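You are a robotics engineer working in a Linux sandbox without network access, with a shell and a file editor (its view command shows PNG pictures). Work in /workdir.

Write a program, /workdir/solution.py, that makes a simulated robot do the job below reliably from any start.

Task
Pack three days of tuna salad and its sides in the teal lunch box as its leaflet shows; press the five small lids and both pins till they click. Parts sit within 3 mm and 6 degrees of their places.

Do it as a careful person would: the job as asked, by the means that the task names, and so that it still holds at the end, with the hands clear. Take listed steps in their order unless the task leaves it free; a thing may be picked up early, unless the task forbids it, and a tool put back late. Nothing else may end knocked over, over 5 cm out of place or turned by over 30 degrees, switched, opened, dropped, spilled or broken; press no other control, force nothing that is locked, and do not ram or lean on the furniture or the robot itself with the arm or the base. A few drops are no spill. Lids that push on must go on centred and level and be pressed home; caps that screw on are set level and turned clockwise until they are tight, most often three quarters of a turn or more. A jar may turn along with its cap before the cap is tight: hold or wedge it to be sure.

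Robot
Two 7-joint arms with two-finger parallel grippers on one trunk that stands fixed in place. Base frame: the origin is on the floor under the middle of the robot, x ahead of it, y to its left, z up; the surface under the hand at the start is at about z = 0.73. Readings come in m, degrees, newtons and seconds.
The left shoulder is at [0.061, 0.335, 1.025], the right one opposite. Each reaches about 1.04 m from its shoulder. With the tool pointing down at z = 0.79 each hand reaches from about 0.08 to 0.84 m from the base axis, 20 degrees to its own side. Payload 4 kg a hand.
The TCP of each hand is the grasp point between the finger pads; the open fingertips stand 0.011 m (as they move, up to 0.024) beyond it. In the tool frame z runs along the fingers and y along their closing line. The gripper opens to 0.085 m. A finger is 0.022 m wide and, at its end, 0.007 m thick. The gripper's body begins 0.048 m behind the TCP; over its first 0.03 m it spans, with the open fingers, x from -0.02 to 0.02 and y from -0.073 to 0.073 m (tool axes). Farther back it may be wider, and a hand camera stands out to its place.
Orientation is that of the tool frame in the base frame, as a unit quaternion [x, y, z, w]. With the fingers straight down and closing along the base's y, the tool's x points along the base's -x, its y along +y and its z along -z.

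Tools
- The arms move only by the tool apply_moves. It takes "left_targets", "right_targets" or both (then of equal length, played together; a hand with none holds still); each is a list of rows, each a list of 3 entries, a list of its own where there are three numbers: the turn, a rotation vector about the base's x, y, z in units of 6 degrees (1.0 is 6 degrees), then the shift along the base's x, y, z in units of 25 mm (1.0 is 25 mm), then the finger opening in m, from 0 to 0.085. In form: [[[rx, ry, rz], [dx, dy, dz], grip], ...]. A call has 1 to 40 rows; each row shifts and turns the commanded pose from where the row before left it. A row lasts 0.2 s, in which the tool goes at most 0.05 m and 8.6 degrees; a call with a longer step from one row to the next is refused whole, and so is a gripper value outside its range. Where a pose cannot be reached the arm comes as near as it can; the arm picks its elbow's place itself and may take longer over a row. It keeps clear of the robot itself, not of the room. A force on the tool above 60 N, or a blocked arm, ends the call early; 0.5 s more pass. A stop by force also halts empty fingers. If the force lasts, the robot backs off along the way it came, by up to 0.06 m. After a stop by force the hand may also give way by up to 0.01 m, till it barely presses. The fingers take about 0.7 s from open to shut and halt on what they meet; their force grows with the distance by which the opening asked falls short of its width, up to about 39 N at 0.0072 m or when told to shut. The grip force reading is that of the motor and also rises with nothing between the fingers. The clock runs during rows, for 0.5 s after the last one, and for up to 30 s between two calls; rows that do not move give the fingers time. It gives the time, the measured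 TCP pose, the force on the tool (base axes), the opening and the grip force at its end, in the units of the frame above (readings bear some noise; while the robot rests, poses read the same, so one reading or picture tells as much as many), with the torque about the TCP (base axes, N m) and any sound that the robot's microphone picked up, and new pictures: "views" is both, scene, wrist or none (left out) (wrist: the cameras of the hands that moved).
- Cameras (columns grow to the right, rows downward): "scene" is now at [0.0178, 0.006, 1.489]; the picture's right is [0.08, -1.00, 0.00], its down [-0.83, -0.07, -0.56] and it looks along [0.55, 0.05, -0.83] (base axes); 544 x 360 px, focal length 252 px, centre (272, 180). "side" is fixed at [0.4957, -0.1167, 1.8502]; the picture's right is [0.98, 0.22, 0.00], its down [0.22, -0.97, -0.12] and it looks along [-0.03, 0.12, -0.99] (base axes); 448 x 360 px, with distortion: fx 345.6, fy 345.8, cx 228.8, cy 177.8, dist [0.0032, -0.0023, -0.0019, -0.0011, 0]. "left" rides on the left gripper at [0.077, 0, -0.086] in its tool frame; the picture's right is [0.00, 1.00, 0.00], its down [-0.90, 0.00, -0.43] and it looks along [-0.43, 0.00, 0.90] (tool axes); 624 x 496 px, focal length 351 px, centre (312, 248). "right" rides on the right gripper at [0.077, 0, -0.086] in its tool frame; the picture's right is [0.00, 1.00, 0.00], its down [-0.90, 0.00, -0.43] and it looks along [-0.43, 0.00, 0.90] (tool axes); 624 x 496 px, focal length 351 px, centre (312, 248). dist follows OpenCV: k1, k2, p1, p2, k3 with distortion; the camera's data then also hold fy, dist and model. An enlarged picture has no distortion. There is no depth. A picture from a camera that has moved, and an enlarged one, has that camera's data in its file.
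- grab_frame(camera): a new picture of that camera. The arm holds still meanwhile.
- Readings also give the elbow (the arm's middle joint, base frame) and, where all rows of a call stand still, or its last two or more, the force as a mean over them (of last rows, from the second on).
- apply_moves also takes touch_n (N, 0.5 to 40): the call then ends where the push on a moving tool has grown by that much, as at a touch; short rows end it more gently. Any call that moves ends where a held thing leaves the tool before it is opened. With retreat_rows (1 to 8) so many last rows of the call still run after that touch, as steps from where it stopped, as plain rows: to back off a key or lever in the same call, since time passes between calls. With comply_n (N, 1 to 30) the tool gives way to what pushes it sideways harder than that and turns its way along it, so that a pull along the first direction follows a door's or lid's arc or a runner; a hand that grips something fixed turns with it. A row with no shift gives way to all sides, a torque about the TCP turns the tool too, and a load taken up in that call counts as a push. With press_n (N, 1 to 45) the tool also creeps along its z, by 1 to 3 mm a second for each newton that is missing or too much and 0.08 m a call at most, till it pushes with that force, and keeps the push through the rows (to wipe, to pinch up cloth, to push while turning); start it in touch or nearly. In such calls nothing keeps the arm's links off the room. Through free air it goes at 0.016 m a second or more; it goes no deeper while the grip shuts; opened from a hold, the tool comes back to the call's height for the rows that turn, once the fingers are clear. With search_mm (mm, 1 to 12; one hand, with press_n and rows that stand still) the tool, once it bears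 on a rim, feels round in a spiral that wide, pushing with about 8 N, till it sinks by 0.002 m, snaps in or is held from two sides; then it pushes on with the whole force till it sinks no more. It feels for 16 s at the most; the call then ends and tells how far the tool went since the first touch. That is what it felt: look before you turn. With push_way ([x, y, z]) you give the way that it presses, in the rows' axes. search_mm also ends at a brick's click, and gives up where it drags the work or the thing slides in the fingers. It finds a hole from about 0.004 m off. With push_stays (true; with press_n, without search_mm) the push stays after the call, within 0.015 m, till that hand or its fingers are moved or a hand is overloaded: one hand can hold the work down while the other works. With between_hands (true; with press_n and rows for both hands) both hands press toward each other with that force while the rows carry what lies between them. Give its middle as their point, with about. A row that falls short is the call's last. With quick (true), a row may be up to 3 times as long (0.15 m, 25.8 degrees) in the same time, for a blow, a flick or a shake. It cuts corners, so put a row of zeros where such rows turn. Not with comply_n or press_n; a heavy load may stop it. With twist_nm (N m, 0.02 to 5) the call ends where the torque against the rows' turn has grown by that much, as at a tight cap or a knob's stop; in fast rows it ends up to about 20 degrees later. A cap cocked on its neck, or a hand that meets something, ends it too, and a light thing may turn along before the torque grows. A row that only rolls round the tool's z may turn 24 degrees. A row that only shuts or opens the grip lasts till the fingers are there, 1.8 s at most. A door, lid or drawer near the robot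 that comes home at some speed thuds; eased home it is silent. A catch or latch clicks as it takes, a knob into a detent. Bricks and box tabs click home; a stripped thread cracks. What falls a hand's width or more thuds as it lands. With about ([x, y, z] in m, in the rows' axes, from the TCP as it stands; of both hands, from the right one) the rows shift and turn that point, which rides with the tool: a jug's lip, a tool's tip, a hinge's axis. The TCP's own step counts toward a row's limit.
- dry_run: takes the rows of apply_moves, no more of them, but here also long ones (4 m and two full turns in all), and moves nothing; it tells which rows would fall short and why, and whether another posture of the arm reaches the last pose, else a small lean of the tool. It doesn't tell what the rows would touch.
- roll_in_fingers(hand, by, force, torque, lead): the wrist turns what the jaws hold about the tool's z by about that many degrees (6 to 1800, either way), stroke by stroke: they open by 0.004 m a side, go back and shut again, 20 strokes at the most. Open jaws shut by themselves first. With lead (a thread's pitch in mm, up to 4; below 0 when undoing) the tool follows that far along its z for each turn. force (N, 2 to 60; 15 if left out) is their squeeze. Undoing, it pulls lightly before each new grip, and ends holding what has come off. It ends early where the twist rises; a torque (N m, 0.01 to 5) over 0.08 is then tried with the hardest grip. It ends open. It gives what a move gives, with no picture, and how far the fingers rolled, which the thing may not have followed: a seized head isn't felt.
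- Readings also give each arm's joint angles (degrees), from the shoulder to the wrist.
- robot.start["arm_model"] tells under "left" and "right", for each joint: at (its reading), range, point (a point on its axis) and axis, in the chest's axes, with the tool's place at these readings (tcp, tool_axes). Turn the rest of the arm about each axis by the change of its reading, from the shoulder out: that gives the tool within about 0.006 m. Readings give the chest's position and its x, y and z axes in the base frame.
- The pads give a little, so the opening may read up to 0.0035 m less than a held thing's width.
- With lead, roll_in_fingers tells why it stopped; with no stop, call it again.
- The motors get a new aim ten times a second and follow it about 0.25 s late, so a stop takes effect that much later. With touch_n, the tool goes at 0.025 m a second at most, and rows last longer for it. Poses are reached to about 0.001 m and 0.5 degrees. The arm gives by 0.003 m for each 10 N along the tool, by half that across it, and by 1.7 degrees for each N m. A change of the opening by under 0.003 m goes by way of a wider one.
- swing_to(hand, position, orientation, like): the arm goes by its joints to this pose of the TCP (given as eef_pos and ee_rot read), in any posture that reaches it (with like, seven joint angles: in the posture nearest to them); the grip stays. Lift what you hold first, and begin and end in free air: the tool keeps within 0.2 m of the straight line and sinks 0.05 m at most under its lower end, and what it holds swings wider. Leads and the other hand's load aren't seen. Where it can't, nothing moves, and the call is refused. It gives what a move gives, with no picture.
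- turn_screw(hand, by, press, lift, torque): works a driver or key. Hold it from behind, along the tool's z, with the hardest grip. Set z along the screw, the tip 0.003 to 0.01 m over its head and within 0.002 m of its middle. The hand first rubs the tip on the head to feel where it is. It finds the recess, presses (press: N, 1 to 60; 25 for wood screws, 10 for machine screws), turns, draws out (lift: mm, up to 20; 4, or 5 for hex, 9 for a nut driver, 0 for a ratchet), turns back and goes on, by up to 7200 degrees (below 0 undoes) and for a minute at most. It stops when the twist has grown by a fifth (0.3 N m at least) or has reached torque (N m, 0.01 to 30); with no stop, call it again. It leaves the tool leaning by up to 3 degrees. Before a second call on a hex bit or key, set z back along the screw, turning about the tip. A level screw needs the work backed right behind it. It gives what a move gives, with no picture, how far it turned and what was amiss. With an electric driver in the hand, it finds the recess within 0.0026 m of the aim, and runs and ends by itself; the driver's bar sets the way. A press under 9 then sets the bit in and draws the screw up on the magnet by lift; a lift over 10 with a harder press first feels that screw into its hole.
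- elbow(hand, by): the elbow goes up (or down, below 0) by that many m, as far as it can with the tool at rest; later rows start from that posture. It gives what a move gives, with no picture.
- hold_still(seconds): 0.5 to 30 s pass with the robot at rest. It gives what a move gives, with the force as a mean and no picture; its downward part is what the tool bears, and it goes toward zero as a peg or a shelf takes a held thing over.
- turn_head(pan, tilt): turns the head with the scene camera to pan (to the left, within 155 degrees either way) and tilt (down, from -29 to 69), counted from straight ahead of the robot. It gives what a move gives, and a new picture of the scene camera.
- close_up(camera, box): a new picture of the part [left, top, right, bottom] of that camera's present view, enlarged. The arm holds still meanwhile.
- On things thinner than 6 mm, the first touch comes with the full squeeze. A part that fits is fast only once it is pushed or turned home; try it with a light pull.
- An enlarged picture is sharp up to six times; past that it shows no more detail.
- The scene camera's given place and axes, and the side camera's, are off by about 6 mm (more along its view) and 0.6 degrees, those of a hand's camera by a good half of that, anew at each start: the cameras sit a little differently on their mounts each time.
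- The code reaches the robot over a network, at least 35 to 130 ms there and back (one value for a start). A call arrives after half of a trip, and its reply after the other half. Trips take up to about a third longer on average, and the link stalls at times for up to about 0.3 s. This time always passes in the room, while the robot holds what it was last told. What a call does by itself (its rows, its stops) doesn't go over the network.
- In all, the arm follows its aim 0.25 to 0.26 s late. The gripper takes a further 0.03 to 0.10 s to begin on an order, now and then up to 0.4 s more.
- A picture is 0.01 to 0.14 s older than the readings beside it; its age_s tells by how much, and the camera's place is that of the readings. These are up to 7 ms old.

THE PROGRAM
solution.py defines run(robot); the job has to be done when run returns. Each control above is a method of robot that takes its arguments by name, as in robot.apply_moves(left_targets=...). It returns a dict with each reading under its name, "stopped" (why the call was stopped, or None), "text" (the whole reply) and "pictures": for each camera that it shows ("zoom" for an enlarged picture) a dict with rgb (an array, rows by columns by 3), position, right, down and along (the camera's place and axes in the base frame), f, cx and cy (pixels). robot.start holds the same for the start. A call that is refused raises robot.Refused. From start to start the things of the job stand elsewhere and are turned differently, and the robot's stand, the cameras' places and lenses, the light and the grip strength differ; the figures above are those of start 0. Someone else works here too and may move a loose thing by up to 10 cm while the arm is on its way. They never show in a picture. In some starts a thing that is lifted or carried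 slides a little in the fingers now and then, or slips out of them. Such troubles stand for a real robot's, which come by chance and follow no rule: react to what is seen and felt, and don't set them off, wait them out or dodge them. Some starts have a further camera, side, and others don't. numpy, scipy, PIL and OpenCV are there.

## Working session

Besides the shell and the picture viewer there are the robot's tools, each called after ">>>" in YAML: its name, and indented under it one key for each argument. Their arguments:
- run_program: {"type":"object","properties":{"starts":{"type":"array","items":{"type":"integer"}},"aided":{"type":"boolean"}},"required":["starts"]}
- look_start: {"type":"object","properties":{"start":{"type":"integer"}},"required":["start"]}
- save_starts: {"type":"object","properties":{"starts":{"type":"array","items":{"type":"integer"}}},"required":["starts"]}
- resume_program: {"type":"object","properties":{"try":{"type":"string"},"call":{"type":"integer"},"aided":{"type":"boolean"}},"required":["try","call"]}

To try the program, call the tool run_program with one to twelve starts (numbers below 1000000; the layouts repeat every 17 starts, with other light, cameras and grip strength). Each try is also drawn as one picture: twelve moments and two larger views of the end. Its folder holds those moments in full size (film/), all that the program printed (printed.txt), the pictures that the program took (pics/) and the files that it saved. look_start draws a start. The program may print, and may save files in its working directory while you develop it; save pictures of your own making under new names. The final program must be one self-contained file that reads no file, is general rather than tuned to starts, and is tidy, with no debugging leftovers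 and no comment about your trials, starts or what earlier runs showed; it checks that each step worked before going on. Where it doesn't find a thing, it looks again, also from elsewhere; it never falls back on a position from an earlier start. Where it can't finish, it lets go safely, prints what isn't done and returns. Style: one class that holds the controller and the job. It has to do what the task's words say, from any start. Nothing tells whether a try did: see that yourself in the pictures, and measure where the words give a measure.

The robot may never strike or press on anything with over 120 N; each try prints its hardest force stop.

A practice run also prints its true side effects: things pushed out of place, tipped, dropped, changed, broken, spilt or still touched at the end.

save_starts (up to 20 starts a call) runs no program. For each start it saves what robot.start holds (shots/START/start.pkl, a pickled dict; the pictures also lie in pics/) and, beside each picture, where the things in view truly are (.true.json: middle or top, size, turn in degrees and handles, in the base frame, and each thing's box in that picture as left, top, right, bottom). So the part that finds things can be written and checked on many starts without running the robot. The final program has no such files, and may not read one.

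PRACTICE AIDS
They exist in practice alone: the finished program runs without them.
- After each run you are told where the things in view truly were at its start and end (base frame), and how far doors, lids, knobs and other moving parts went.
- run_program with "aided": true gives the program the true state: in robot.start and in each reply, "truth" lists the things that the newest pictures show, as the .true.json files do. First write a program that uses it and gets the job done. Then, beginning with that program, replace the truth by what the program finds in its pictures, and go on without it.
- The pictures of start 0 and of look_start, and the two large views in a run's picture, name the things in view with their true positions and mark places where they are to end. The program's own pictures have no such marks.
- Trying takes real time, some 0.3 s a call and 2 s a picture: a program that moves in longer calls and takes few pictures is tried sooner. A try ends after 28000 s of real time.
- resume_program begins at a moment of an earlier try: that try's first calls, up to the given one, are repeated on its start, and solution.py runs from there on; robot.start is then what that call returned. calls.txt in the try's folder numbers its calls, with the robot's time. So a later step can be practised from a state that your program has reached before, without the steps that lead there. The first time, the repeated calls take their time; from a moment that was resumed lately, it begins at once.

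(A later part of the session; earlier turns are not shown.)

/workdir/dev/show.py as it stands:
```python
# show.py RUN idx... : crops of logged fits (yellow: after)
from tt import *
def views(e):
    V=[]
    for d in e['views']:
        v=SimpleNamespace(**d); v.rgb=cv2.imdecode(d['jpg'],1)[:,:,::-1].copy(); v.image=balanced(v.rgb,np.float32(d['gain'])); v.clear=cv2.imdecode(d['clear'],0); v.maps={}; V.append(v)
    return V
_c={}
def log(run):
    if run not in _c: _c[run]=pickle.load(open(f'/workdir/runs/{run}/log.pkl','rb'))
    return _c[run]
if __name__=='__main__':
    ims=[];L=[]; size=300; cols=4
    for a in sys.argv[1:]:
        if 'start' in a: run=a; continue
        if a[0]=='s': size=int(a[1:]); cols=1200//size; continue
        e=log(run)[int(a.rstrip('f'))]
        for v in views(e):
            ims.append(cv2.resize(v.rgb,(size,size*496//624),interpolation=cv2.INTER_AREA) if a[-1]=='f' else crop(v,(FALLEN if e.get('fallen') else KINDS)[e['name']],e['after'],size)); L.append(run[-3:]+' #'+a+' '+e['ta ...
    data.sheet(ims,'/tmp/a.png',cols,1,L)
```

>>> run_program:
  starts: [8,34,35,36,37,38,40,41,43]
  aided: false

```text
start 8: the program ran to its end; ended at 997 s after 453 calls; force stops 0; side effects: none; picture: runs/022_start8/film.png
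truly, at the start (base frame, m): teal lunch box middle [0.679, 0.128, 0.771], turned -87.0 degrees; ice pack middle [0.527, 0.132, 0.764], turned -90.0 degrees; tuna salad tub middle [0.721, -0.097, 0.762], turned -172.0 degrees; tuna salad tub middle [0.522, -0.371, 0.75], turned 156.0 degrees; tuna salad tub middle [0.775, -0.18, 0.756], turned -50.0 degrees; green upper tier middle [0.661, 0.383, 0.765], turned -90.0 degrees; tier divider middle [0.429, 0.136, 0.765], turned 0.0 degrees; tier divider middle [0.469, 0.137, 0.765], turned 0.0 degrees; mayonnaise pot middle [0.526, -0.075, 0.759], turned 127.0 degrees; mustard pot middle [0.435, -0.364, 0.747], turned 93.0 degrees; diced celery pot middle [0.708, -0.349, 0.746], turned -178.0 degrees; diced onion pot middle [0.643, -0.24, 0.759], turned -1.0 degrees; cracker stack middle [0.471, 0.007, 0.761], turned -90.0 degrees; lunch box lid middle [0.489, 0.382, 0.758], turned -90.0 degrees; salad tub lid middle [0.6, -0.078, 0.747], turned -90.0 degrees; salad tub lid middle [0.6, -0.166, 0.747], turned -90.0 degrees
truly, at the end (base frame, m): teal lunch box middle [0.679, 0.128, 0.771], turned -87.0 degrees; ice pack middle [0.717, 0.13, 0.769], turned -87.0 degrees; tuna salad tub middle [0.652, 0.189, 0.767], turned -4.0 degrees; tuna salad tub middle [0.659, 0.062, 0.767], turned 122.0 degrees; tuna salad tub middle [0.655, 0.126, 0.767], turned -90.0 degrees; green upper tier middle [0.679, 0.127, 0.817], turned -87.0 degrees; tier divider middle [0.681, 0.095, 0.819], turned -87.0 degrees; tier divider middle [0.677, 0.16, 0.819], turned -87.0 degrees; mayonnaise pot middle [0.706, 0.195, 0.817], turned -67.0 degrees; mustard pot middle [0.644, 0.191, 0.817], turned -148.0 degrees; diced celery pot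 middle [0.714, 0.063, 0.817], turned -137.0 degrees; diced onion pot middle [0.652, 0.059, 0.817], turned 2.0 degrees; cracker stack middle [0.679, 0.128, 0.819], turned -87.0 degrees; lunch box lid middle [0.679, 0.128, 0.851], turned -87.0 degrees; salad tub lid middle [0.652, 0.189, 0.787], turned -42.0 degrees; salad tub lid middle [0.655, 0.126, 0.787], turned -131.0 degrees
Trying again: the tub isn't where it was.
The lunch box is packed and pinned shut.

start 34: the program ran to its end; ended at 1233 s after 576 calls; force stops 0; side effects: none; picture: runs/022_start34/film.png
truly, at the start (base frame, m): teal lunch box middle [0.602, 0.095, 0.771], turned -90.0 degrees; ice pack middle [0.488, 0.12, 0.764], turned -90.0 degrees; tuna salad tub middle [0.652, -0.09, 0.762], turned -90.0 degrees; tuna salad tub middle [0.609, -0.354, 0.75], turned 131.0 degrees; tuna salad tub middle [0.738, -0.285, 0.75], turned -152.0 degrees; green upper tier middle [0.624, 0.37, 0.765], turned -90.0 degrees; tier divider middle [0.39, 0.125, 0.765], turned 0.0 degrees; tier divider middle [0.43, 0.125, 0.765], turned 0.0 degrees; mayonnaise pot middle [0.583, -0.08, 0.759], turned 84.0 degrees; mustard pot middle [0.377, -0.252, 0.759], turned 72.0 degrees; diced celery pot middle [0.66, -0.179, 0.759], turned -86.0 degrees; diced onion pot middle [0.38, -0.361, 0.747], turned 52.0 degrees; cracker stack middle [0.432, -0.005, 0.761], turned -90.0 degrees; lunch box lid middle [0.452, 0.37, 0.758], turned -90.0 degrees; salad tub lid middle [0.735, -0.16, 0.741], turned -5.0 degrees; salad tub lid middle [0.56, -0.178, 0.747], turned -90.0 degrees
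truly, at the end (base frame, m): teal lunch box middle [0.602, 0.095, 0.771], turned -90.0 degrees; ice pack middle [0.64, 0.095, 0.769], turned -91.0 degrees; tuna salad tub middle [0.578, 0.158, 0.767], turned 136.0 degrees; tuna salad tub middle [0.577, 0.032, 0.767], turned -121.0 degrees; tuna salad tub middle [0.578, 0.094, 0.767], turned -71.0 degrees; green upper tier middle [0.602, 0.095, 0.817], turned -90.0 degrees; tier divider middle [0.602, 0.062, 0.819], turned 90.0 degrees; tier divider middle [0.602, 0.128, 0.819], turned 90.0 degrees; mayonnaise pot middle [0.633, 0.161, 0.817], turned -113.0 degrees; mustard pot middle [0.572, 0.161, 0.817], turned -109.0 degrees; diced celery pot middle [0.633, 0.029, 0.817], turned 94.0 degrees; diced onion pot middle [0.57, 0.029, 0.817], turned 116.0 degrees; cracker stack middle [0.603, 0.094, 0.819], turned -91.0 degrees; lunch box lid middle [0.602, 0.095, 0.851], turned -90.0 degrees; salad tub lid middle [0.578, 0.158, 0.787], turned -21.0 degrees; salad tub lid middle [0.578, 0.094, 0.787], turned 0.0 degrees
Trying again: the tub slipped out of the fingers.
Trying again: the fingers didn't get hold of the tub.
Trying again: the tub slipped out of the fingers.
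Trying again: the orange lid slipped out of the fingers.
Trying again: the orange lid slipped out of the fingers.
Trying again: the tier slipped out of the fingers.
The lunch box is packed and pinned shut.

start 35: the program ran to its end; ended at 299 s after 134 calls; force stops 0; side effects: none; picture: runs/022_start35/film.png
truly, at the start (base frame, m): teal lunch box middle [0.552, 0.195, 0.771], turned -90.0 degrees; ice pack middle [0.438, 0.22, 0.764], turned -90.0 degrees; tuna salad tub middle [0.536, -0.271, 0.75], turned 12.0 degrees; tuna salad tub middle [0.686, -0.066, 0.756], turned 2.0 degrees; tuna salad tub middle [0.507, -0.158, 0.762], turned -83.0 degrees; green upper tier middle [0.574, 0.47, 0.765], turned -90.0 degrees; tier divider middle [0.34, 0.225, 0.765], turned 0.0 degrees; tier divider middle [0.38, 0.225, 0.765], turned 0.0 degrees; mayonnaise pot middle [0.431, -0.133, 0.759], turned 138.0 degrees; mustard pot middle [0.317, -0.231, 0.747], turned -8.0 degrees; diced celery pot middle [0.682, -0.155, 0.747], turned -60.0 degrees; diced onion pot middle [0.42, -0.049, 0.759], turned 140.0 degrees; cracker stack middle [0.382, 0.095, 0.761], turned -90.0 degrees; lunch box lid middle [0.402, 0.47, 0.758], turned -90.0 degrees; salad tub lid middle [0.419, -0.292, 0.735], turned 90.0 degrees; salad tub lid middle [0.573, 0.002, 0.747], turned 102.0 degrees
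truly, at the end (base frame, m): teal lunch box middle [0.564, 0.197, 0.771], turned -88.0 degrees; ice pack middle [0.45, 0.198, 0.754], turned -90.0 degrees; tuna salad tub middle [0.536, -0.271, 0.75], turned 12.0 degrees; tuna salad tub middle [0.686, -0.066, 0.756], turned 2.0 degrees; tuna salad tub middle [0.507, -0.158, 0.762], turned -83.0 degrees; green upper tier middle [0.574, 0.47, 0.765], turned -90.0 degrees; tier divider middle [0.34, 0.225, 0.765], turned 0.0 degrees; tier divider middle [0.38, 0.225, 0.765], turned 0.0 degrees; mayonnaise pot middle [0.431, -0.133, 0.759], turned 138.0 degrees; mustard pot middle [0.317, -0.231, 0.747], turned -8.0 degrees; diced celery pot middle [0.682, -0.155, 0.747], turned -60.0 degrees; diced onion pot middle [0.42, -0.049, 0.759], turned 140.0 degrees; cracker stack middle [0.382, 0.095, 0.761], turned -90.0 degrees; lunch box lid middle [0.402, 0.47, 0.758], turned -90.0 degrees; salad tub lid middle [0.419, -0.292, 0.735], turned 90.0 degrees; salad tub lid middle [0.573, 0.002, 0.747], turned 102.0 degrees
Trying again: the ice pack isn't where it was.
Trying again: the ice pack slipped out of the fingers.
Trying again: the fingers didn't get hold of the ice pack.
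Trying again: the fingers didn't get hold of the ice pack.
Trying again: the fingers didn't get hold of the ice pack.
Trying again: the fingers didn't get hold of the ice pack.
Stopped: the ice pack couldn't be put in its place. Not done: ice pack, tub, tub, tub, orange lid, orange lid, orange lid, tier, mustard, mayonnaise, red lid, red lid, on

start 36: the program ran to its end; ended at 148 s after 58 calls; force stops 0; side effects: none; picture: runs/022_start36/film.png
truly, at the start (base frame, m): teal lunch box middle [0.602, 0.095, 0.771], turned -90.0 degrees; ice pack middle [0.488, 0.12, 0.764], turned -90.0 degrees; tuna salad tub middle [0.628, -0.087, 0.762], turned -102.0 degrees; tuna salad tub middle [0.652, -0.178, 0.762], turned -90.0 degrees; tuna salad tub middle [0.652, -0.266, 0.762], turned -90.0 degrees; green upper tier middle [0.633, 0.434, 0.765], turned 91.0 degrees; tier divider middle [0.39, 0.125, 0.765], turned 0.0 degrees; tier divider middle [0.43, 0.125, 0.765], turned 0.0 degrees; mayonnaise pot middle [0.593, -0.378, 0.747], turned 56.0 degrees; mustard pot middle [0.473, -0.094, 0.759], turned -116.0 degrees; diced celery pot middle [0.491, -0.364, 0.747], turned 172.0 degrees; diced onion pot middle [0.729, -0.324, 0.747], turned 87.0 degrees; cracker stack middle [0.461, 0.24, 0.761], turned -70.0 degrees; lunch box lid middle [0.454, 0.428, 0.758], turned -96.0 degrees; salad tub lid middle [0.732, -0.241, 0.742], turned -111.0 degrees; salad tub lid middle [0.56, -0.178, 0.747], turned -90.0 degrees
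truly, at the end (base frame, m): teal lunch box middle [0.602, 0.095, 0.771], turned -90.0 degrees; ice pack middle [0.509, 0.12, 0.767], turned -90.0 degrees; tuna salad tub middle [0.628, -0.087, 0.762], turned -102.0 degrees; tuna salad tub middle [0.652, -0.178, 0.762], turned -90.0 degrees; tuna salad tub middle [0.652, -0.266, 0.762], turned -90.0 degrees; green upper tier middle [0.633, 0.434, 0.765], turned 91.0 degrees; tier divider middle [0.39, 0.125, 0.765], turned 0.0 degrees; tier divider middle [0.43, 0.125, 0.765], turned 0.0 degrees; mayonnaise pot middle [0.593, -0.378, 0.747], turned 56.0 degrees; mustard pot middle [0.473, -0.094, 0.759], turned -116.0 degrees; diced celery pot middle [0.491, -0.364, 0.747], turned 172.0 degrees; diced onion pot middle [0.729, -0.324, 0.747], turned 87.0 degrees; cracker stack middle [0.461, 0.24, 0.761], turned -70.0 degrees; lunch box lid middle [0.454, 0.428, 0.758], turned -96.0 degrees; salad tub lid middle [0.732, -0.241, 0.742], turned -111.0 degrees; salad tub lid middle [0.56, -0.178, 0.747], turned -90.0 degrees
Trying again: the ice pack slipped out of the fingers.
Stopped: there is no way to grip the ice pack. Not done: ice pack, tub, tub, tub, orange lid, orange lid, orange lid, tier, mustard, mayonnaise, red lid, red lid, onion,

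start 37: the program ran to its end; ended at 1046 s after 483 calls; force stops 0; side effects: none; picture: runs/022_start37/film.png
truly, at the start (base frame, m): teal lunch box middle [0.598, 0.209, 0.771], turned -90.0 degrees; ice pack middle [0.484, 0.234, 0.764], turned -90.0 degrees; tuna salad tub middle [0.648, 0.024, 0.762], turned -90.0 degrees; tuna salad tub middle [0.648, -0.064, 0.762], turned -90.0 degrees; tuna salad tub middle [0.749, -0.157, 0.75], turned 167.0 degrees; green upper tier middle [0.619, 0.484, 0.765], turned -90.0 degrees; tier divider middle [0.386, 0.238, 0.765], turned 0.0 degrees; tier divider middle [0.426, 0.238, 0.765], turned 0.0 degrees; mayonnaise pot middle [0.468, -0.183, 0.759], turned 14.0 degrees; mustard pot middle [0.578, -0.059, 0.759], turned 58.0 degrees; diced celery pot middle [0.67, -0.147, 0.759], turned 170.0 degrees; diced onion pot middle [0.407, -0.251, 0.747], turned -126.0 degrees; cracker stack middle [0.428, 0.109, 0.761], turned -90.0 degrees; lunch box lid middle [0.447, 0.483, 0.758], turned -90.0 degrees; salad tub lid middle [0.556, 0.024, 0.747], turned -90.0 degrees; salad tub lid middle [0.493, -0.297, 0.735], turned -18.0 degrees
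truly, at the end (base frame, m): teal lunch box middle [0.599, 0.209, 0.771], turned -90.0 degrees; ice pack middle [0.636, 0.209, 0.769], turned -90.0 degrees; tuna salad tub middle [0.574, 0.271, 0.767], turned -36.0 degrees; tuna salad tub middle [0.574, 0.209, 0.767], turned -54.0 degrees; tuna salad tub middle [0.575, 0.147, 0.767], turned -40.0 degrees; green upper tier middle [0.599, 0.209, 0.817], turned -90.0 degrees; tier divider middle [0.384, 0.239, 0.765], turned -7.0 degrees; tier divider middle [0.406, 0.235, 0.757], turned 56.0 degrees; mayonnaise pot middle [0.629, 0.275, 0.817], turned -175.0 degrees; mustard pot middle [0.567, 0.275, 0.817], turned -157.0 degrees; diced celery pot middle [0.63, 0.144, 0.817], turned 119.0 degrees; diced onion pot middle [0.568, 0.143, 0.817], turned -62.0 degrees; cracker stack middle [0.428, 0.109, 0.761], turned -90.0 degrees; lunch box lid middle [0.447, 0.483, 0.758], turned -90.0 degrees; salad tub lid middle [0.574, 0.271, 0.787], turned -45.0 degrees; salad tub lid middle [0.575, 0.147, 0.787], turned -81.0 degrees
Trying again: the orange lid slipped out of the fingers.
Trying again: the mustard slipped out of the fingers.
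Trying again: the red lid slipped out of the fingers.
Trying again: the red lid slipped out of the fingers.
Trying again: the celery slipped out of the fingers.
Trying again: the celery isn't where it was.
Stopped: the divider couldn't be put in its place. Not done: divider, divider, crackers, box lid, pin, pin.

start 38: the program ran to its end; ended at 475 s after 202 calls; force stops 0; side effects: none; picture: runs/022_start38/film.png
truly, at the start (base frame, m): teal lunch box middle [0.652, 0.095, 0.771], turned -90.0 degrees; ice pack middle [0.538, 0.12, 0.764], turned -90.0 degrees; tuna salad tub middle [0.792, -0.233, 0.75], turned -109.0 degrees; tuna salad tub middle [0.699, -0.148, 0.762], turned 31.0 degrees; tuna salad tub middle [0.592, -0.379, 0.75], turned 117.0 degrees; green upper tier middle [0.669, 0.459, 0.765], turned 92.0 degrees; tier divider middle [0.44, 0.125, 0.765], turned 0.0 degrees; tier divider middle [0.48, 0.125, 0.765], turned 0.0 degrees; mayonnaise pot middle [0.675, -0.077, 0.759], turned -78.0 degrees; mustard pot middle [0.748, -0.359, 0.747], turned -6.0 degrees; diced celery pot middle [0.467, -0.334, 0.747], turned 148.0 degrees; diced onion pot middle [0.68, -0.251, 0.759], turned -27.0 degrees; cracker stack middle [0.482, -0.005, 0.761], turned -90.0 degrees; lunch box lid middle [0.48, 0.415, 0.758], turned -78.0 degrees; salad tub lid middle [0.581, -0.084, 0.747], turned -29.0 degrees; salad tub lid middle [0.61, -0.178, 0.747], turned -90.0 degrees
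truly, at the end (base frame, m): teal lunch box middle [0.652, 0.095, 0.771], turned -90.0 degrees; ice pack middle [0.69, 0.096, 0.769], turned -90.0 degrees; tuna salad tub middle [0.792, -0.233, 0.75], turned -109.0 degrees; tuna salad tub middle [0.553, 0.105, 0.767], turned -113.0 degrees; tuna salad tub middle [0.592, -0.379, 0.75], turned 117.0 degrees; green upper tier middle [0.669, 0.459, 0.765], turned 92.0 degrees; tier divider middle [0.44, 0.125, 0.765], turned 0.0 degrees; tier divider middle [0.48, 0.125, 0.765], turned 0.0 degrees; mayonnaise pot middle [0.675, -0.077, 0.759], turned -78.0 degrees; mustard pot middle [0.748, -0.359, 0.747], turned -6.0 degrees; diced celery pot middle [0.467, -0.334, 0.747], turned 148.0 degrees; diced onion pot middle [0.68, -0.251, 0.759], turned -27.0 degrees; cracker stack middle [0.482, -0.005, 0.761], turned -90.0 degrees; lunch box lid middle [0.48, 0.415, 0.758], turned -78.0 degrees; salad tub lid middle [0.581, -0.084, 0.747], turned -29.0 degrees; salad tub lid middle [0.61, -0.178, 0.747], turned -90.0 degrees
Trying again: the ice pack slipped out of the fingers.
Trying again: the tub slipped out of the fingers.
Trying again: the tub slipped out of the fingers.
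Stopped: can't find the tub. Not done: tub, tub, tub, orange lid, orange lid, orange lid, tier, mustard, mayonnaise, red lid, red lid, onion, celery, divider, divider, cr

start 40: the program ran to its end; ended at 1040 s after 472 calls; force stops 0; side effects: none; picture: runs/022_start40/film.png
truly, at the start (base frame, m): teal lunch box middle [0.594, 0.161, 0.771], turned -89.0 degrees; ice pack middle [0.479, 0.183, 0.764], turned -89.0 degrees; tuna salad tub middle [0.648, -0.022, 0.762], turned -89.0 degrees; tuna salad tub middle [0.745, -0.117, 0.75], turned 24.0 degrees; tuna salad tub middle [0.595, -0.229, 0.762], turned -39.0 degrees; green upper tier middle [0.632, 0.509, 0.765], turned 175.0 degrees; tier divider middle [0.381, 0.186, 0.765], turned 1.0 degrees; tier divider middle [0.421, 0.187, 0.765], turned 1.0 degrees; mayonnaise pot middle [0.454, -0.061, 0.759], turned -39.0 degrees; mustard pot middle [0.681, -0.29, 0.747], turned -10.0 degrees; diced celery pot middle [0.495, -0.292, 0.747], turned -163.0 degrees; diced onion pot middle [0.657, -0.097, 0.759], turned -135.0 degrees; cracker stack middle [0.454, 0.07, 0.761], turned 99.0 degrees; lunch box lid middle [0.396, 0.501, 0.757], turned 94.0 degrees; salad tub lid middle [0.556, -0.025, 0.747], turned -89.0 degrees; salad tub lid middle [0.559, -0.113, 0.747], turned -89.0 degrees
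truly, at the end (base frame, m): teal lunch box middle [0.592, 0.161, 0.771], turned -89.0 degrees; ice pack middle [0.63, 0.163, 0.769], turned -89.0 degrees; tuna salad tub middle [0.568, 0.223, 0.767], turned 156.0 degrees; tuna salad tub middle [0.569, 0.16, 0.767], turned 71.0 degrees; tuna salad tub middle [0.569, 0.097, 0.767], turned 69.0 degrees; green upper tier middle [0.593, 0.162, 0.817], turned 91.0 degrees; mayonnaise pot middle [0.623, 0.228, 0.817], turned 68.0 degrees; mustard pot middle [0.56, 0.227, 0.817], turned -62.0 degrees; diced celery pot middle [0.625, 0.097, 0.817], turned -125.0 degrees; diced onion pot middle [0.563, 0.096, 0.817], turned -98.0 degrees; cracker stack middle [0.593, 0.162, 0.819], turned 91.0 degrees; lunch box lid middle [0.593, 0.162, 0.851], turned 91.0 degrees; salad tub lid middle [0.568, 0.223, 0.787], turned -52.0 degrees; salad tub lid middle [0.569, 0.16, 0.787], turned 20.0 degrees; salad tub lid middle [0.569, 0.097, 0.787], turned 81.0 degrees; sauce pot lid middle [0.56, 0.227, 0.833], turned -125.0 degrees
Trying again: the ice pack slipped out of the fingers.
Trying again: the orange lid slipped out of the fingers.
Trying again: the fingers didn't get hold of the tier.
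Trying again: the mayonnaise slipped out of the fingers.
Trying again: the box lid slipped out of the fingers.
The lunch box is packed and pinned shut.

start 41: the program ran to its end; ended at 1112 s after 542 calls; force stops 0; side effects: none; picture: runs/022_start41/film.png
truly, at the start (base frame, m): teal lunch box middle [0.6, 0.196, 0.771], turned -90.0 degrees; ice pack middle [0.486, 0.221, 0.764], turned -90.0 degrees; tuna salad tub middle [0.636, -0.052, 0.762], turned -19.0 degrees; tuna salad tub middle [0.733, -0.101, 0.75], turned 173.0 degrees; tuna salad tub middle [0.736, -0.18, 0.75], turned -110.0 degrees; green upper tier middle [0.622, 0.471, 0.765], turned -90.0 degrees; tier divider middle [0.388, 0.226, 0.765], turned 0.0 degrees; tier divider middle [0.428, 0.226, 0.765], turned 0.0 degrees; mayonnaise pot middle [0.443, -0.092, 0.759], turned 148.0 degrees; mustard pot middle [0.537, -0.175, 0.759], turned 91.0 degrees; diced celery pot middle [0.362, -0.232, 0.747], turned -114.0 degrees; diced onion pot middle [0.582, -0.261, 0.747], turned 5.0 degrees; cracker stack middle [0.43, 0.096, 0.761], turned -90.0 degrees; lunch box lid middle [0.42, 0.552, 0.757], turned -83.0 degrees; salad tub lid middle [0.515, -0.007, 0.747], turned 137.0 degrees; salad tub lid middle [0.372, -0.085, 0.747], turned -6.0 degrees
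truly, at the end (base frame, m): teal lunch box middle [0.602, 0.196, 0.771], turned -90.0 degrees; ice pack middle [0.639, 0.195, 0.769], turned -90.0 degrees; tuna salad tub middle [0.577, 0.26, 0.767], turned -135.0 degrees; tuna salad tub middle [0.577, 0.195, 0.767], turned -163.0 degrees; tuna salad tub middle [0.578, 0.132, 0.767], turned -179.0 degrees; green upper tier middle [0.602, 0.196, 0.817], turned -90.0 degrees; tier divider middle [0.603, 0.229, 0.819], turned 90.0 degrees; tier divider middle [0.603, 0.163, 0.819], turned 90.0 degrees; mayonnaise pot middle [0.633, 0.262, 0.817], turned -42.0 degrees; mustard pot middle [0.571, 0.262, 0.817], turned -17.0 degrees; diced celery pot middle [0.633, 0.13, 0.817], turned -43.0 degrees; diced onion pot middle [0.571, 0.131, 0.817], turned -174.0 degrees; cracker stack middle [0.601, 0.195, 0.819], turned -90.0 degrees; lunch box lid middle [0.602, 0.196, 0.851], turned -90.0 degrees; salad tub lid middle [0.577, 0.26, 0.787], turned 173.0 degrees; salad tub lid middle [0.577, 0.195, 0.787], turned 156.0 degrees
Trying again: the ice pack slipped out of the fingers.
Trying again: the tub slipped out of the fingers.
Trying again: the tub slipped out of the fingers.
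Trying again: the tier slipped out of the fingers.
Trying again: the red lid slipped out of the fingers.
Trying again: the red lid slipped out of the fingers.
The lunch box is packed and pinned shut.

start 43: the program ran to its end; ended at 441 s after 196 calls; force stops 0; side effects: none; picture: runs/022_start43/film.png
truly, at the start (base frame, m): teal lunch box middle [0.602, 0.195, 0.771], turned -90.0 degrees; ice pack middle [0.488, 0.22, 0.764], turned -90.0 degrees; tuna salad tub middle [0.625, -0.253, 0.75], turned 179.0 degrees; tuna salad tub middle [0.704, -0.089, 0.762], turned 136.0 degrees; tuna salad tub middle [0.652, -0.166, 0.762], turned -90.0 degrees; green upper tier middle [0.624, 0.47, 0.765], turned -90.0 degrees; tier divider middle [0.39, 0.225, 0.765], turned 0.0 degrees; tier divider middle [0.43, 0.225, 0.765], turned 0.0 degrees; mayonnaise pot middle [0.482, 0.023, 0.759], turned -90.0 degrees; mustard pot middle [0.733, -0.222, 0.747], turned -32.0 degrees; diced celery pot middle [0.405, -0.255, 0.747], turned 143.0 degrees; diced onion pot middle [0.588, -0.07, 0.759], turned -76.0 degrees; cracker stack middle [0.432, 0.095, 0.761], turned -90.0 degrees; lunch box lid middle [0.452, 0.47, 0.758], turned -90.0 degrees; salad tub lid middle [0.56, 0.01, 0.747], turned -90.0 degrees; salad tub lid middle [0.512, -0.276, 0.735], turned 158.0 degrees
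truly, at the end (base frame, m): teal lunch box middle [0.602, 0.195, 0.771], turned -90.0 degrees; ice pack middle [0.639, 0.195, 0.769], turned -90.0 degrees; tuna salad tub middle [0.624, 0.03, 0.762], turned 52.0 degrees; tuna salad tub middle [0.577, 0.258, 0.767], turned -175.0 degrees; tuna salad tub middle [0.579, 0.196, 0.767], turned -9.0 degrees; green upper tier middle [0.624, 0.47, 0.765], turned -90.0 degrees; tier divider middle [0.39, 0.225, 0.765], turned 0.0 degrees; tier divider middle [0.43, 0.225, 0.765], turned 0.0 degrees; mayonnaise pot middle [0.482, 0.023, 0.759], turned -90.0 degrees; mustard pot middle [0.733, -0.222, 0.747], turned -32.0 degrees; diced celery pot middle [0.405, -0.255, 0.747], turned 143.0 degrees; diced onion pot middle [0.588, -0.07, 0.759], turned -75.0 degrees; cracker stack middle [0.432, 0.095, 0.761], turned -90.0 degrees; lunch box lid middle [0.452, 0.47, 0.758], turned -90.0 degrees; salad tub lid middle [0.56, 0.01, 0.747], turned -90.0 degrees; salad tub lid middle [0.512, -0.276, 0.735], turned 158.0 degrees
Trying again: the tub slipped out of the fingers.
Trying again: the tub slipped out of the fingers.
Stopped: can't find the tub. Not done: tub, orange lid, orange lid, orange lid, tier, mustard, mayonnaise, red lid, red lid, onion, celery, divider, divider, crackers, bo
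```

```bash
cd /workdir; W=190 dev/lg runs/022_start35 | tail -n +2 | grep -v "carry at"
```

```text
mapped 56.0 8043 (np.float64(0.73), np.float64(0.742))
STEP ice pack t=56 call 33
  plan ice pack left [0.438, 0.22, 0.792] h-90 l0 -> [0.589, 0.195, 0.797] h-90 l0 FINAL (2.2s) t=56
   #2 refit ice pack sure 0.10 like -0.34 d [0.8, 0.0, -0.0] tilt 0.2 
!! Trying again: the ice pack isn't where it was.
    sightings upright ['1.48 [0.419, 0.196, 0.742] t0']
    sightings fallen []
#3 identify 16s ice pack [0.419, 0.196, 0.742] t0 
  plan ice pack left [0.419, 0.196, 0.792] h-90 l0 -> [0.589, 0.195, 0.797] h-90 l0 FINAL (0.5s) t=118
   #4 refit ice pack sure 0.89w like 0.99 d [1.1, 1.3, -1.4] tilt 1.3 
    width 0.0241 44.9
   INJECTED drop of ice pack row 3 at [0.589, 0.195, 0.867] h-90 l0
!! Trying again: the ice pack slipped out of the fingers.
    sightings upright ['0.90 [0.449, 0.198, 0.725] t12']
    sightings fallen ['1.27 [0.45, 0.198, 0.742] t0']
#5 identify 26s ice pack FALLEN [0.451, 0.198, 0.742] t0 
  plan ice pack right [0.451, 0.156, 0.77] h90 l0 -> [0.451, 0.156, 0.77] h90 l0 FINAL (0.1s) t=170
   #6 refit ice pack sure 0.95 like 0.97 d [0.3, 0.5, 0.2] tilt 0.1 
    SPREAD [0.2, 0.6, -0.5]
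      call 84 row 5 (right hand): TOUCH F [-0.4, -0.2, 0.7]
!! Trying again: the fingers didn't get hold of the ice pack.
  plan ice pack left [0.451, 0.156, 0.77] h-90 l0 -> [0.451, 0.156, 0.77] h-90 l0 FINAL (0.0s) t=213
   #7 refit ice pack sure 0.82 like 0.99 d [-0.5, -0.3, -0.4] tilt 0.0 
    SPREAD [-0.1, -0.1, -0.1]
      call 94 row 5 (left hand): TOUCH F [-0.1, 0.8, 1.0]
!! Trying again: the fingers didn't get hold of the ice pack.
  plan ice pack left [0.45, 0.24, 0.77] h-90 l0 -> [0.45, 0.24, 0.77] h-90 l0 FINAL (0.1s) t=233
   #8 refit ice pack sure 0.95 like 0.99 d [-0.1, 0.3, 0.0] tilt 0.7 
    SPREAD [1.0, -0.2, -0.1]
      call 103 row 5 (left hand): TOUCH F [0.4, 0.0, -0.8]
!! Trying again: the fingers didn't get hold of the ice pack.
  plan ice pack right [0.45, 0.241, 0.77] h90 l0 -> [0.45, 0.241, 0.77] h90 l0 FINAL (0.1s) t=245
   #9 refit ice pack sure 0.92 like 0.99 d [-0.0, -0.3, 0.0] tilt 0.2 
    SPREAD [0.0, -0.7, -0.3]
      call 113 row 5 (right hand): TOUCH F [0.0, -0.4, -0.2]
!! Trying again: the fingers didn't get hold of the ice pack.
  plan ice pack left [0.45, 0.156, 0.77] h90 l0 -> [0.45, 0.156, 0.77] h90 l0 FINAL (0.0s) t=265
   #10 refit ice pack sure 0.97 like 0.99 d [-0.0, 0.1, 0.1] tilt 0.2 
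    SPREAD [0.5, 0.3, 0.0]
      call 123 row 5 (left hand): TOUCH F [-0.1, -0.4, 0.2]
!! Trying again: the fingers didn't get hold of the ice pack.
  plan ice pack left [0.45, 0.24, 0.77] h90 l0 -> [0.45, 0.24, 0.77] h90 l0 FINAL (0.1s) t=283
   #11 refit ice pack sure 0.93 like 0.99 d [-0.0, -0.4, 0.0] tilt 0.3 
    SPREAD [0.7, -0.1, -0.3]
      call 132 row 5 (left hand): TOUCH F [-0.7, 0.6, 0.3]
!! Trying again: the fingers didn't get hold of the ice pack.
!! Stopped: the ice pack couldn't be put in its place. Not done: ice pack, tub, tub, tub, orange lid, orange lid, orange lid, tier, mustard, mayonnaise, red lid, red lid, onion, celery, divi
END t=299 pictures 40 cpu 121
```

```bash
cd /workdir; W=190 dev/lg runs/022_start36 | tail -n +2; W=170 dev/lg runs/022_start37 | awk '/STEP divider/{p=1} p' | grep -v "carry at" | head -70
```

```text
mapped 54.0 6628 (np.float64(0.73), np.float64(0.742))
STEP ice pack t=54 call 33
  plan ice pack left [0.488, 0.121, 0.792] h-90 l0 -> [0.639, 0.095, 0.797] h-90 l0 FINAL (1.2s) t=54
   #2 refit ice pack sure 0.92 like 0.91 d [-0.2, 0.1, -0.2] tilt 0.4 
    width 0.0239 35.8
    carry at 0.871
   INJECTED drop of ice pack row 1 at [0.564, 0.108, 0.866] h-90 l0
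   SHORT travel 77.1mm 0.2deg left [0.639, 0.096, 0.871] h-90 l0 at [0.563, 0.108, 0.866] h-90 l0 strain 0.00 [14.1, 43.3, -17.3, 78.8, 13.8, 59.8, 55.8] w 0.0
!! Trying again: the ice pack slipped out of the fingers.
    sightings upright ['1.16 [0.497, 0.121, 0.75] t35']
    sightings fallen ['0.84 [0.501, 0.12, 0.743] t49']
#3 identify 24s ice pack [0.497, 0.121, 0.75] t35 
!! Stopped: there is no way to grip the ice pack. Not done: ice pack, tub, tub, tub, orange lid, orange lid, orange lid, tier, mustard, mayonnaise, red lid, red lid, onion, celery, divider, 
END t=148 pictures 25 cpu 78
STEP divider t=872 call 413
  plan divider left [0.425, 0.239, 0.795] h-90 l0 -> [0.599, 0.242, 0.85] h0 l0 FINAL (0.1s) t=872
   #83 refit divider sure 0.84 like 0.86 d [1.0, 0.1, -0.0] tilt 0.4 
    width 0.0025 23.0
   INJECTED drop of divider row 1 at [0.442, 0.238, 0.906] h-82 l0
   SHORT travel 157.0mm 82.5deg left [0.599, 0.242, 0.91] h0 l0 at [0.442, 0.238, 0.906] h-82 l0 strain 0.00 [12.9, 21.3, -0.7, 108.6, 0.4, 50.4, 68.7] w 0.0
!! Trying again: the divider slipped out of the fingers.
    sightings upright []
    sightings fallen ['1.34 [0.406, 0.238, 0.755] t0']
#84 identify 29s divider FALLEN [0.406, 0.238, 0.755] t0 
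  plan divider right [0.406, 0.196, 0.779] h90 l0 -> [0.406, 0.196, 0.779] h90 l0 FINAL (0.0s) t=912
   #85 refit divider sure 0.85 like 0.30 d [0.7, -0.2, 0.9] tilt 0.5 
      call 442 row 3 (right hand): TOUCH F [-1.3, 0.6, 0.4]
    SPREAD [-0.4, 0.9, -1.1]
      call 445 row 3 (right hand): TOUCH F [-0.1, 0.3, 0.9]
!! Trying again: the fingers didn't get hold of the divider.
  plan divider left [0.407, 0.196, 0.78] h-90 l0 -> [0.407, 0.196, 0.78] h-90 l0 FINAL (0.1s) t=958
   #86 refit divider sure 0.87w like 0.78 d [-5.8, -3.5, 0.1] tilt 0.6 
   #87 refit divider sure 0.87 like 0.77 d [0.0, -0.1, 0.0] tilt 0.7 
      call 451 row 4 (left hand): TOUCH F [0.0, -0.5, 0.1]
!! Trying again: the fingers didn't get hold of the divider.
  plan divider left [0.396, 0.193, 0.78] h84 l0 -> [0.396, 0.193, 0.78] h84 l0 FINAL (0.1s) t=971
   #88 refit divider sure 0.94 like 0.43 d [-0.0, 0.2, -0.0] tilt 0.2 
      call 455 row 2 (left hand): TOUCH F [-0.8, -0.7, 0.8]
!! Trying again: the fingers didn't get hold of the divider.
  plan divider right [0.396, 0.193, 0.78] h83 l0 -> [0.396, 0.193, 0.78] h83 l0 FINAL (0.1s) t=979
   #89 refit divider sure 0.91 like 0.27 d [-0.2, 0.8, 0.4] tilt 0.3 
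      call 460 row 3 (right hand): TOUCH F [0.2, -0.2, 0.5]
!! Trying again: the fingers didn't get hold of the divider.
  plan divider left [0.396, 0.194, 0.781] h-97 l0 -> [0.396, 0.194, 0.781] h-97 l0 FINAL (0.1s) t=990
   #90 refit divider sure 0.89 like 0.78 d [-0.3, -0.6, -0.5] tilt 0.5 
      call 465 row 3 (left hand): TOUCH F [-0.8, 0.3, 1.7]
!! Trying again: the fingers didn't get hold of the divider.
  plan divider left [0.396, 0.193, 0.78] h83 l0 -> [0.396, 0.193, 0.78] h83 l0 FINAL (0.1s) t=1003
   #91 refit divider sure 0.94 like 0.43 d [0.4, 0.1, 0.0] tilt 0.5 
    width 0.0415 28.0
!! Trying again: the fingers didn't get hold of the divider.
  plan divider right [0.396, 0.193, 0.78] h83 l0 -> [0.396, 0.193, 0.78] h83 l0 FINAL (0.1s) t=1020
   #92 refit divider sure 0.89 like 0.29 d [2.6, 0.4, 0.5] tilt 0.4 
   #93 refit divider sure 0.90 like 0.29 d [0.0, 0.3, 0.2] tilt 0.2 
    width 0.0416 27.4
!! Trying again: the fingers didn't get hold of the divider.
!! Stopped: the divider couldn't be put in its place. Not done: divider, divider, crackers, box lid, pin, pin.
END t=1046 pictures 148 cpu 263
```

```bash
cd /workdir/dev; export OMP_NUM_THREADS=1; python3 show.py s400 022_start35 6f 8f 022_start37 85f 88f 92f 022_start36 2f; cp /tmp/a.png /tmp/b.png; ls ../runs/022_start36/film
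```

```text
00_0s.png
01_8s.png
02_20s.png
03_29s.png
04_37s.png
05_50s.png
06_88s.png
07_100s.png
08_106s.png
09_112s.png
10_148s.png
11_148s.png
```

View /tmp/b.png

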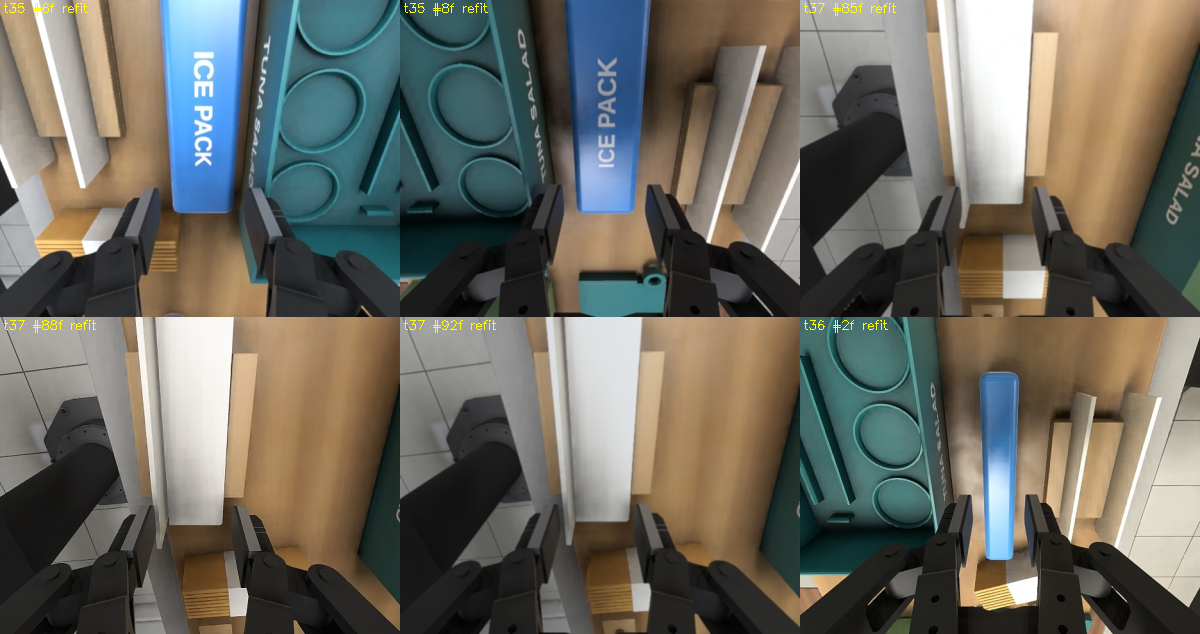

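```bash
cd /workdir; for r in runs/01[5-9]_start* runs/02*_start*; do f=$r/trace.txt; [ -f $f ] || f=$r/printed.txt; awk -v r=$r '/INJECTED/{inj=NR} /plan /{pl=$0} /left the tool/{lt=NR; row=$0} /slipped out/{ if (NR-inj>4) {print r, substr(pl,1,110); print "     ", (NR-lt<4? substr(row,1,60):"no stop"), $0; n=1} } /SHORT travel/{sh=$0} n&&/identify/{print "     ", substr(sh,1,130); print "     ", substr($0,1,110); n=0}' $f; done | sed 's/heard None | stopped in//' | cut -c1-150
```

```text
runs/016_start23   plan tub right [0.743, -0.119, 0.781] h54 l10 -> [0.568, 0.159, 0.798] h47 l10 FINAL (0.7s) t=139
            call 78  row 9 (right hand): th Trying again: the tub slipped out of the fingers.
         SHORT travel 7.3mm 0.4deg right [0.55, -0.45, 1.02] h-90 l0 strain 0.10 [-17.5, 29.2, -5.3, 72.4, 2.6, 78.8, -78.0]
      #11 identify 1s tub [0.749, -0.11, 0.73] t0
runs/016_start27   plan tub right [0.478, 0.246, 0.869] h63 l3 -> [0.479, 0.244, 0.798] h45 l4 FINAL (3.4s) t=303
            call 183  row 2 (right hand): t Trying again: the tub slipped out of the fingers.
         SHORT travel 97.6mm 90.3deg left [0.55, 0.2, 1.02] h-90 l30 strain 0.50 [157.1, -58.6, 86.0, 72.9, 72.5, 93.0, -52.0]
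      #50 identify 2s tub [0.474, 0.248, 0.75] t8
runs/018_start0   plan ice pack left [0.488, 0.123, 0.792] h-90 l10 -> [0.639, 0.098, 0.797] h-90 l10 FINAL (0.2s) t=49
            call 40  row 8 (left hand): the !! Trying again: the ice pack slipped out of the fingers.
         SHORT travel 136.9mm 1.6deg left [0.639, 0.098, 0.869] h-90 l10 at [0.536, 0.114, 0.957] h-90 l11 strain 0.11 [7.4, 33.0, -17.9
      #3 identify 3s ice pack [0.464, 0.126, 0.732] t7
runs/018_start1   plan mayonnaise left [0.431, -0.133, 0.786] h-117 l0 -> [0.583, 0.261, 0.844] h54 l0 FINAL (1.2s) t=397
            call 184  row 26 (left hand): t !! Trying again: the mayonnaise slipped out of the fingers.
         SHORT travel 32.3mm 12.8deg left [0.582, 0.259, 0.904] h54 l0 at [0.568, 0.23, 0.902] h41 l0 strain 0.00 [19.4, 35.8, 14.2, 84.
      #46 identify 2s mayonnaise [0.545, 0.158, 0.8] t0
runs/018_start13   plan tub left [0.567, 0.041, 0.787] h-99 l0 -> [0.527, 0.356, 0.792] h-54 l0 FINAL (1.2s) t=110
            call 53  row 8 (left hand): the !! Trying again: the tub slipped out of the fingers.
         SHORT travel 8.6mm 0.8deg left [0.55, 0.6, 1.02] h90 l0 at [0.548, 0.592, 1.02] h89 l1 strain 0.00 [-9.5, 37.3, 37.8, 63.9, -21
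      #8 identify 1s tub [0.564, 0.04, 0.742] t0
runs/018_start13   plan divider left - -> [0.577, 0.326, 0.87] h-1 l23 FINAL (0.2s) t=1070
            call 638  row 7 (left hand): th !! Trying again: the divider slipped out of the fingers.
         SHORT travel 8.6mm 0.8deg left [0.55, 0.6, 1.02] h90 l0 at [0.548, 0.592, 1.02] h89 l1 strain 0.00 [-9.5, 37.3, 37.8, 63.9, -21
      #201 identify 13s divider MISSING
runs/018_start9   plan divider left [0.43, 0.225, 0.795] h90 l0 -> [0.602, 0.228, 0.849] h0 l0 FINAL (0.1s) t=641
            call 289  row 7 (left hand): th !! Trying again: the divider slipped out of the fingers.
         SHORT travel 161.0mm 84.0deg left [0.602, 0.228, 0.91] h0 l0 at [0.441, 0.226, 0.904] h84 l0 strain 0.00 [66.4, 51.7, 91.4, 110
      #78 identify 7s divider [0.43, 0.225, 0.746] t0
runs/019_start14   plan tier left [0.499, 0.475, 0.788] h89 l0 -> [0.474, 0.201, 0.84] h89 l0 FINAL (0.2s) t=324
            call 150  row 8 (left hand): th !! Trying again: the tier slipped out of the fingers.
         SHORT travel 250.8mm 0.4deg left [0.474, 0.201, 0.869] h89 l0 at [0.498, 0.442, 0.933] h89 l0 strain 0.57 [15.1, 29.8, 44.4, 96
      #38 identify 7s tier [0.554, 0.475, 0.742] t0 err [-0.2, -0.1, 0.2]
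runs/021_start12   plan box lid left [0.402, 0.42, 0.784] h-90 l0 -> [0.552, 0.145, 0.877] h-90 l0 FINAL (0.1s) t=644
            call 305  row 8 (left hand): th !! Trying again: the box lid slipped out of the fingers.
         SHORT travel 197.8mm 0.2deg left [0.552, 0.145, 0.904] h-90 l0 at [0.457, 0.319, 0.9] h-90 l0 strain 0.00 [-9.8, 23.3, -15.0, 1
      #91 identify 3s box lid [0.399, 0.42, 0.742] t0 err [0.5, 0.0, 0.2]
runs/022_start34   plan tub right [0.609, -0.354, 0.775] h-63 l0 -> [0.579, 0.033, 0.792] h54 l0 FINAL (1.5s) t=232
            call 110  row 7 (right hand): t !! Trying again: the tub slipped out of the fingers.
         SHORT travel 7.7mm 0.5deg right [0.35, -0.35, 1.02] h-90 l15 at [0.351, -0.356, 1.016] h-90 l15 strain 0.59 [-0.7, 1.9, -11.0, 
      #21 identify 6s tub [0.627, -0.344, 0.73] t0 
runs/022_start34   plan orange lid right [0.733, -0.16, 0.76] h0 l7 -> [0.581, 0.153, 0.805] h117 l20 FINAL (5.9s) t=301
            call 145  row 20 (right hand):  !! Trying again: the orange lid slipped out of the fingers.
         SHORT travel 7.7mm 0.5deg right [0.35, -0.35, 1.02] h-90 l15 at [0.351, -0.356, 1.016] h-90 l15 strain 0.59 [-0.7, 1.9, -11.0, 
      #28 identify 24s orange lid [0.577, 0.165, 0.794] t11 
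runs/022_start38   plan tub left [0.519, 0.043, 0.786] h-81 l10 -> [0.629, 0.156, 0.791] h-54 l10 FINAL (1.7s) t=247
            call 118  row 9 (left hand): th !! Trying again: the tub slipped out of the fingers.
         SHORT travel 226.3mm 121.0deg right [0.52, 0.047, 0.817] h99 l0 at [0.67, -0.117, 0.858] h-22 l0 strain 0.00 [11.8, 57.3, -19.8
      #17 identify 40s tub MISSING
```

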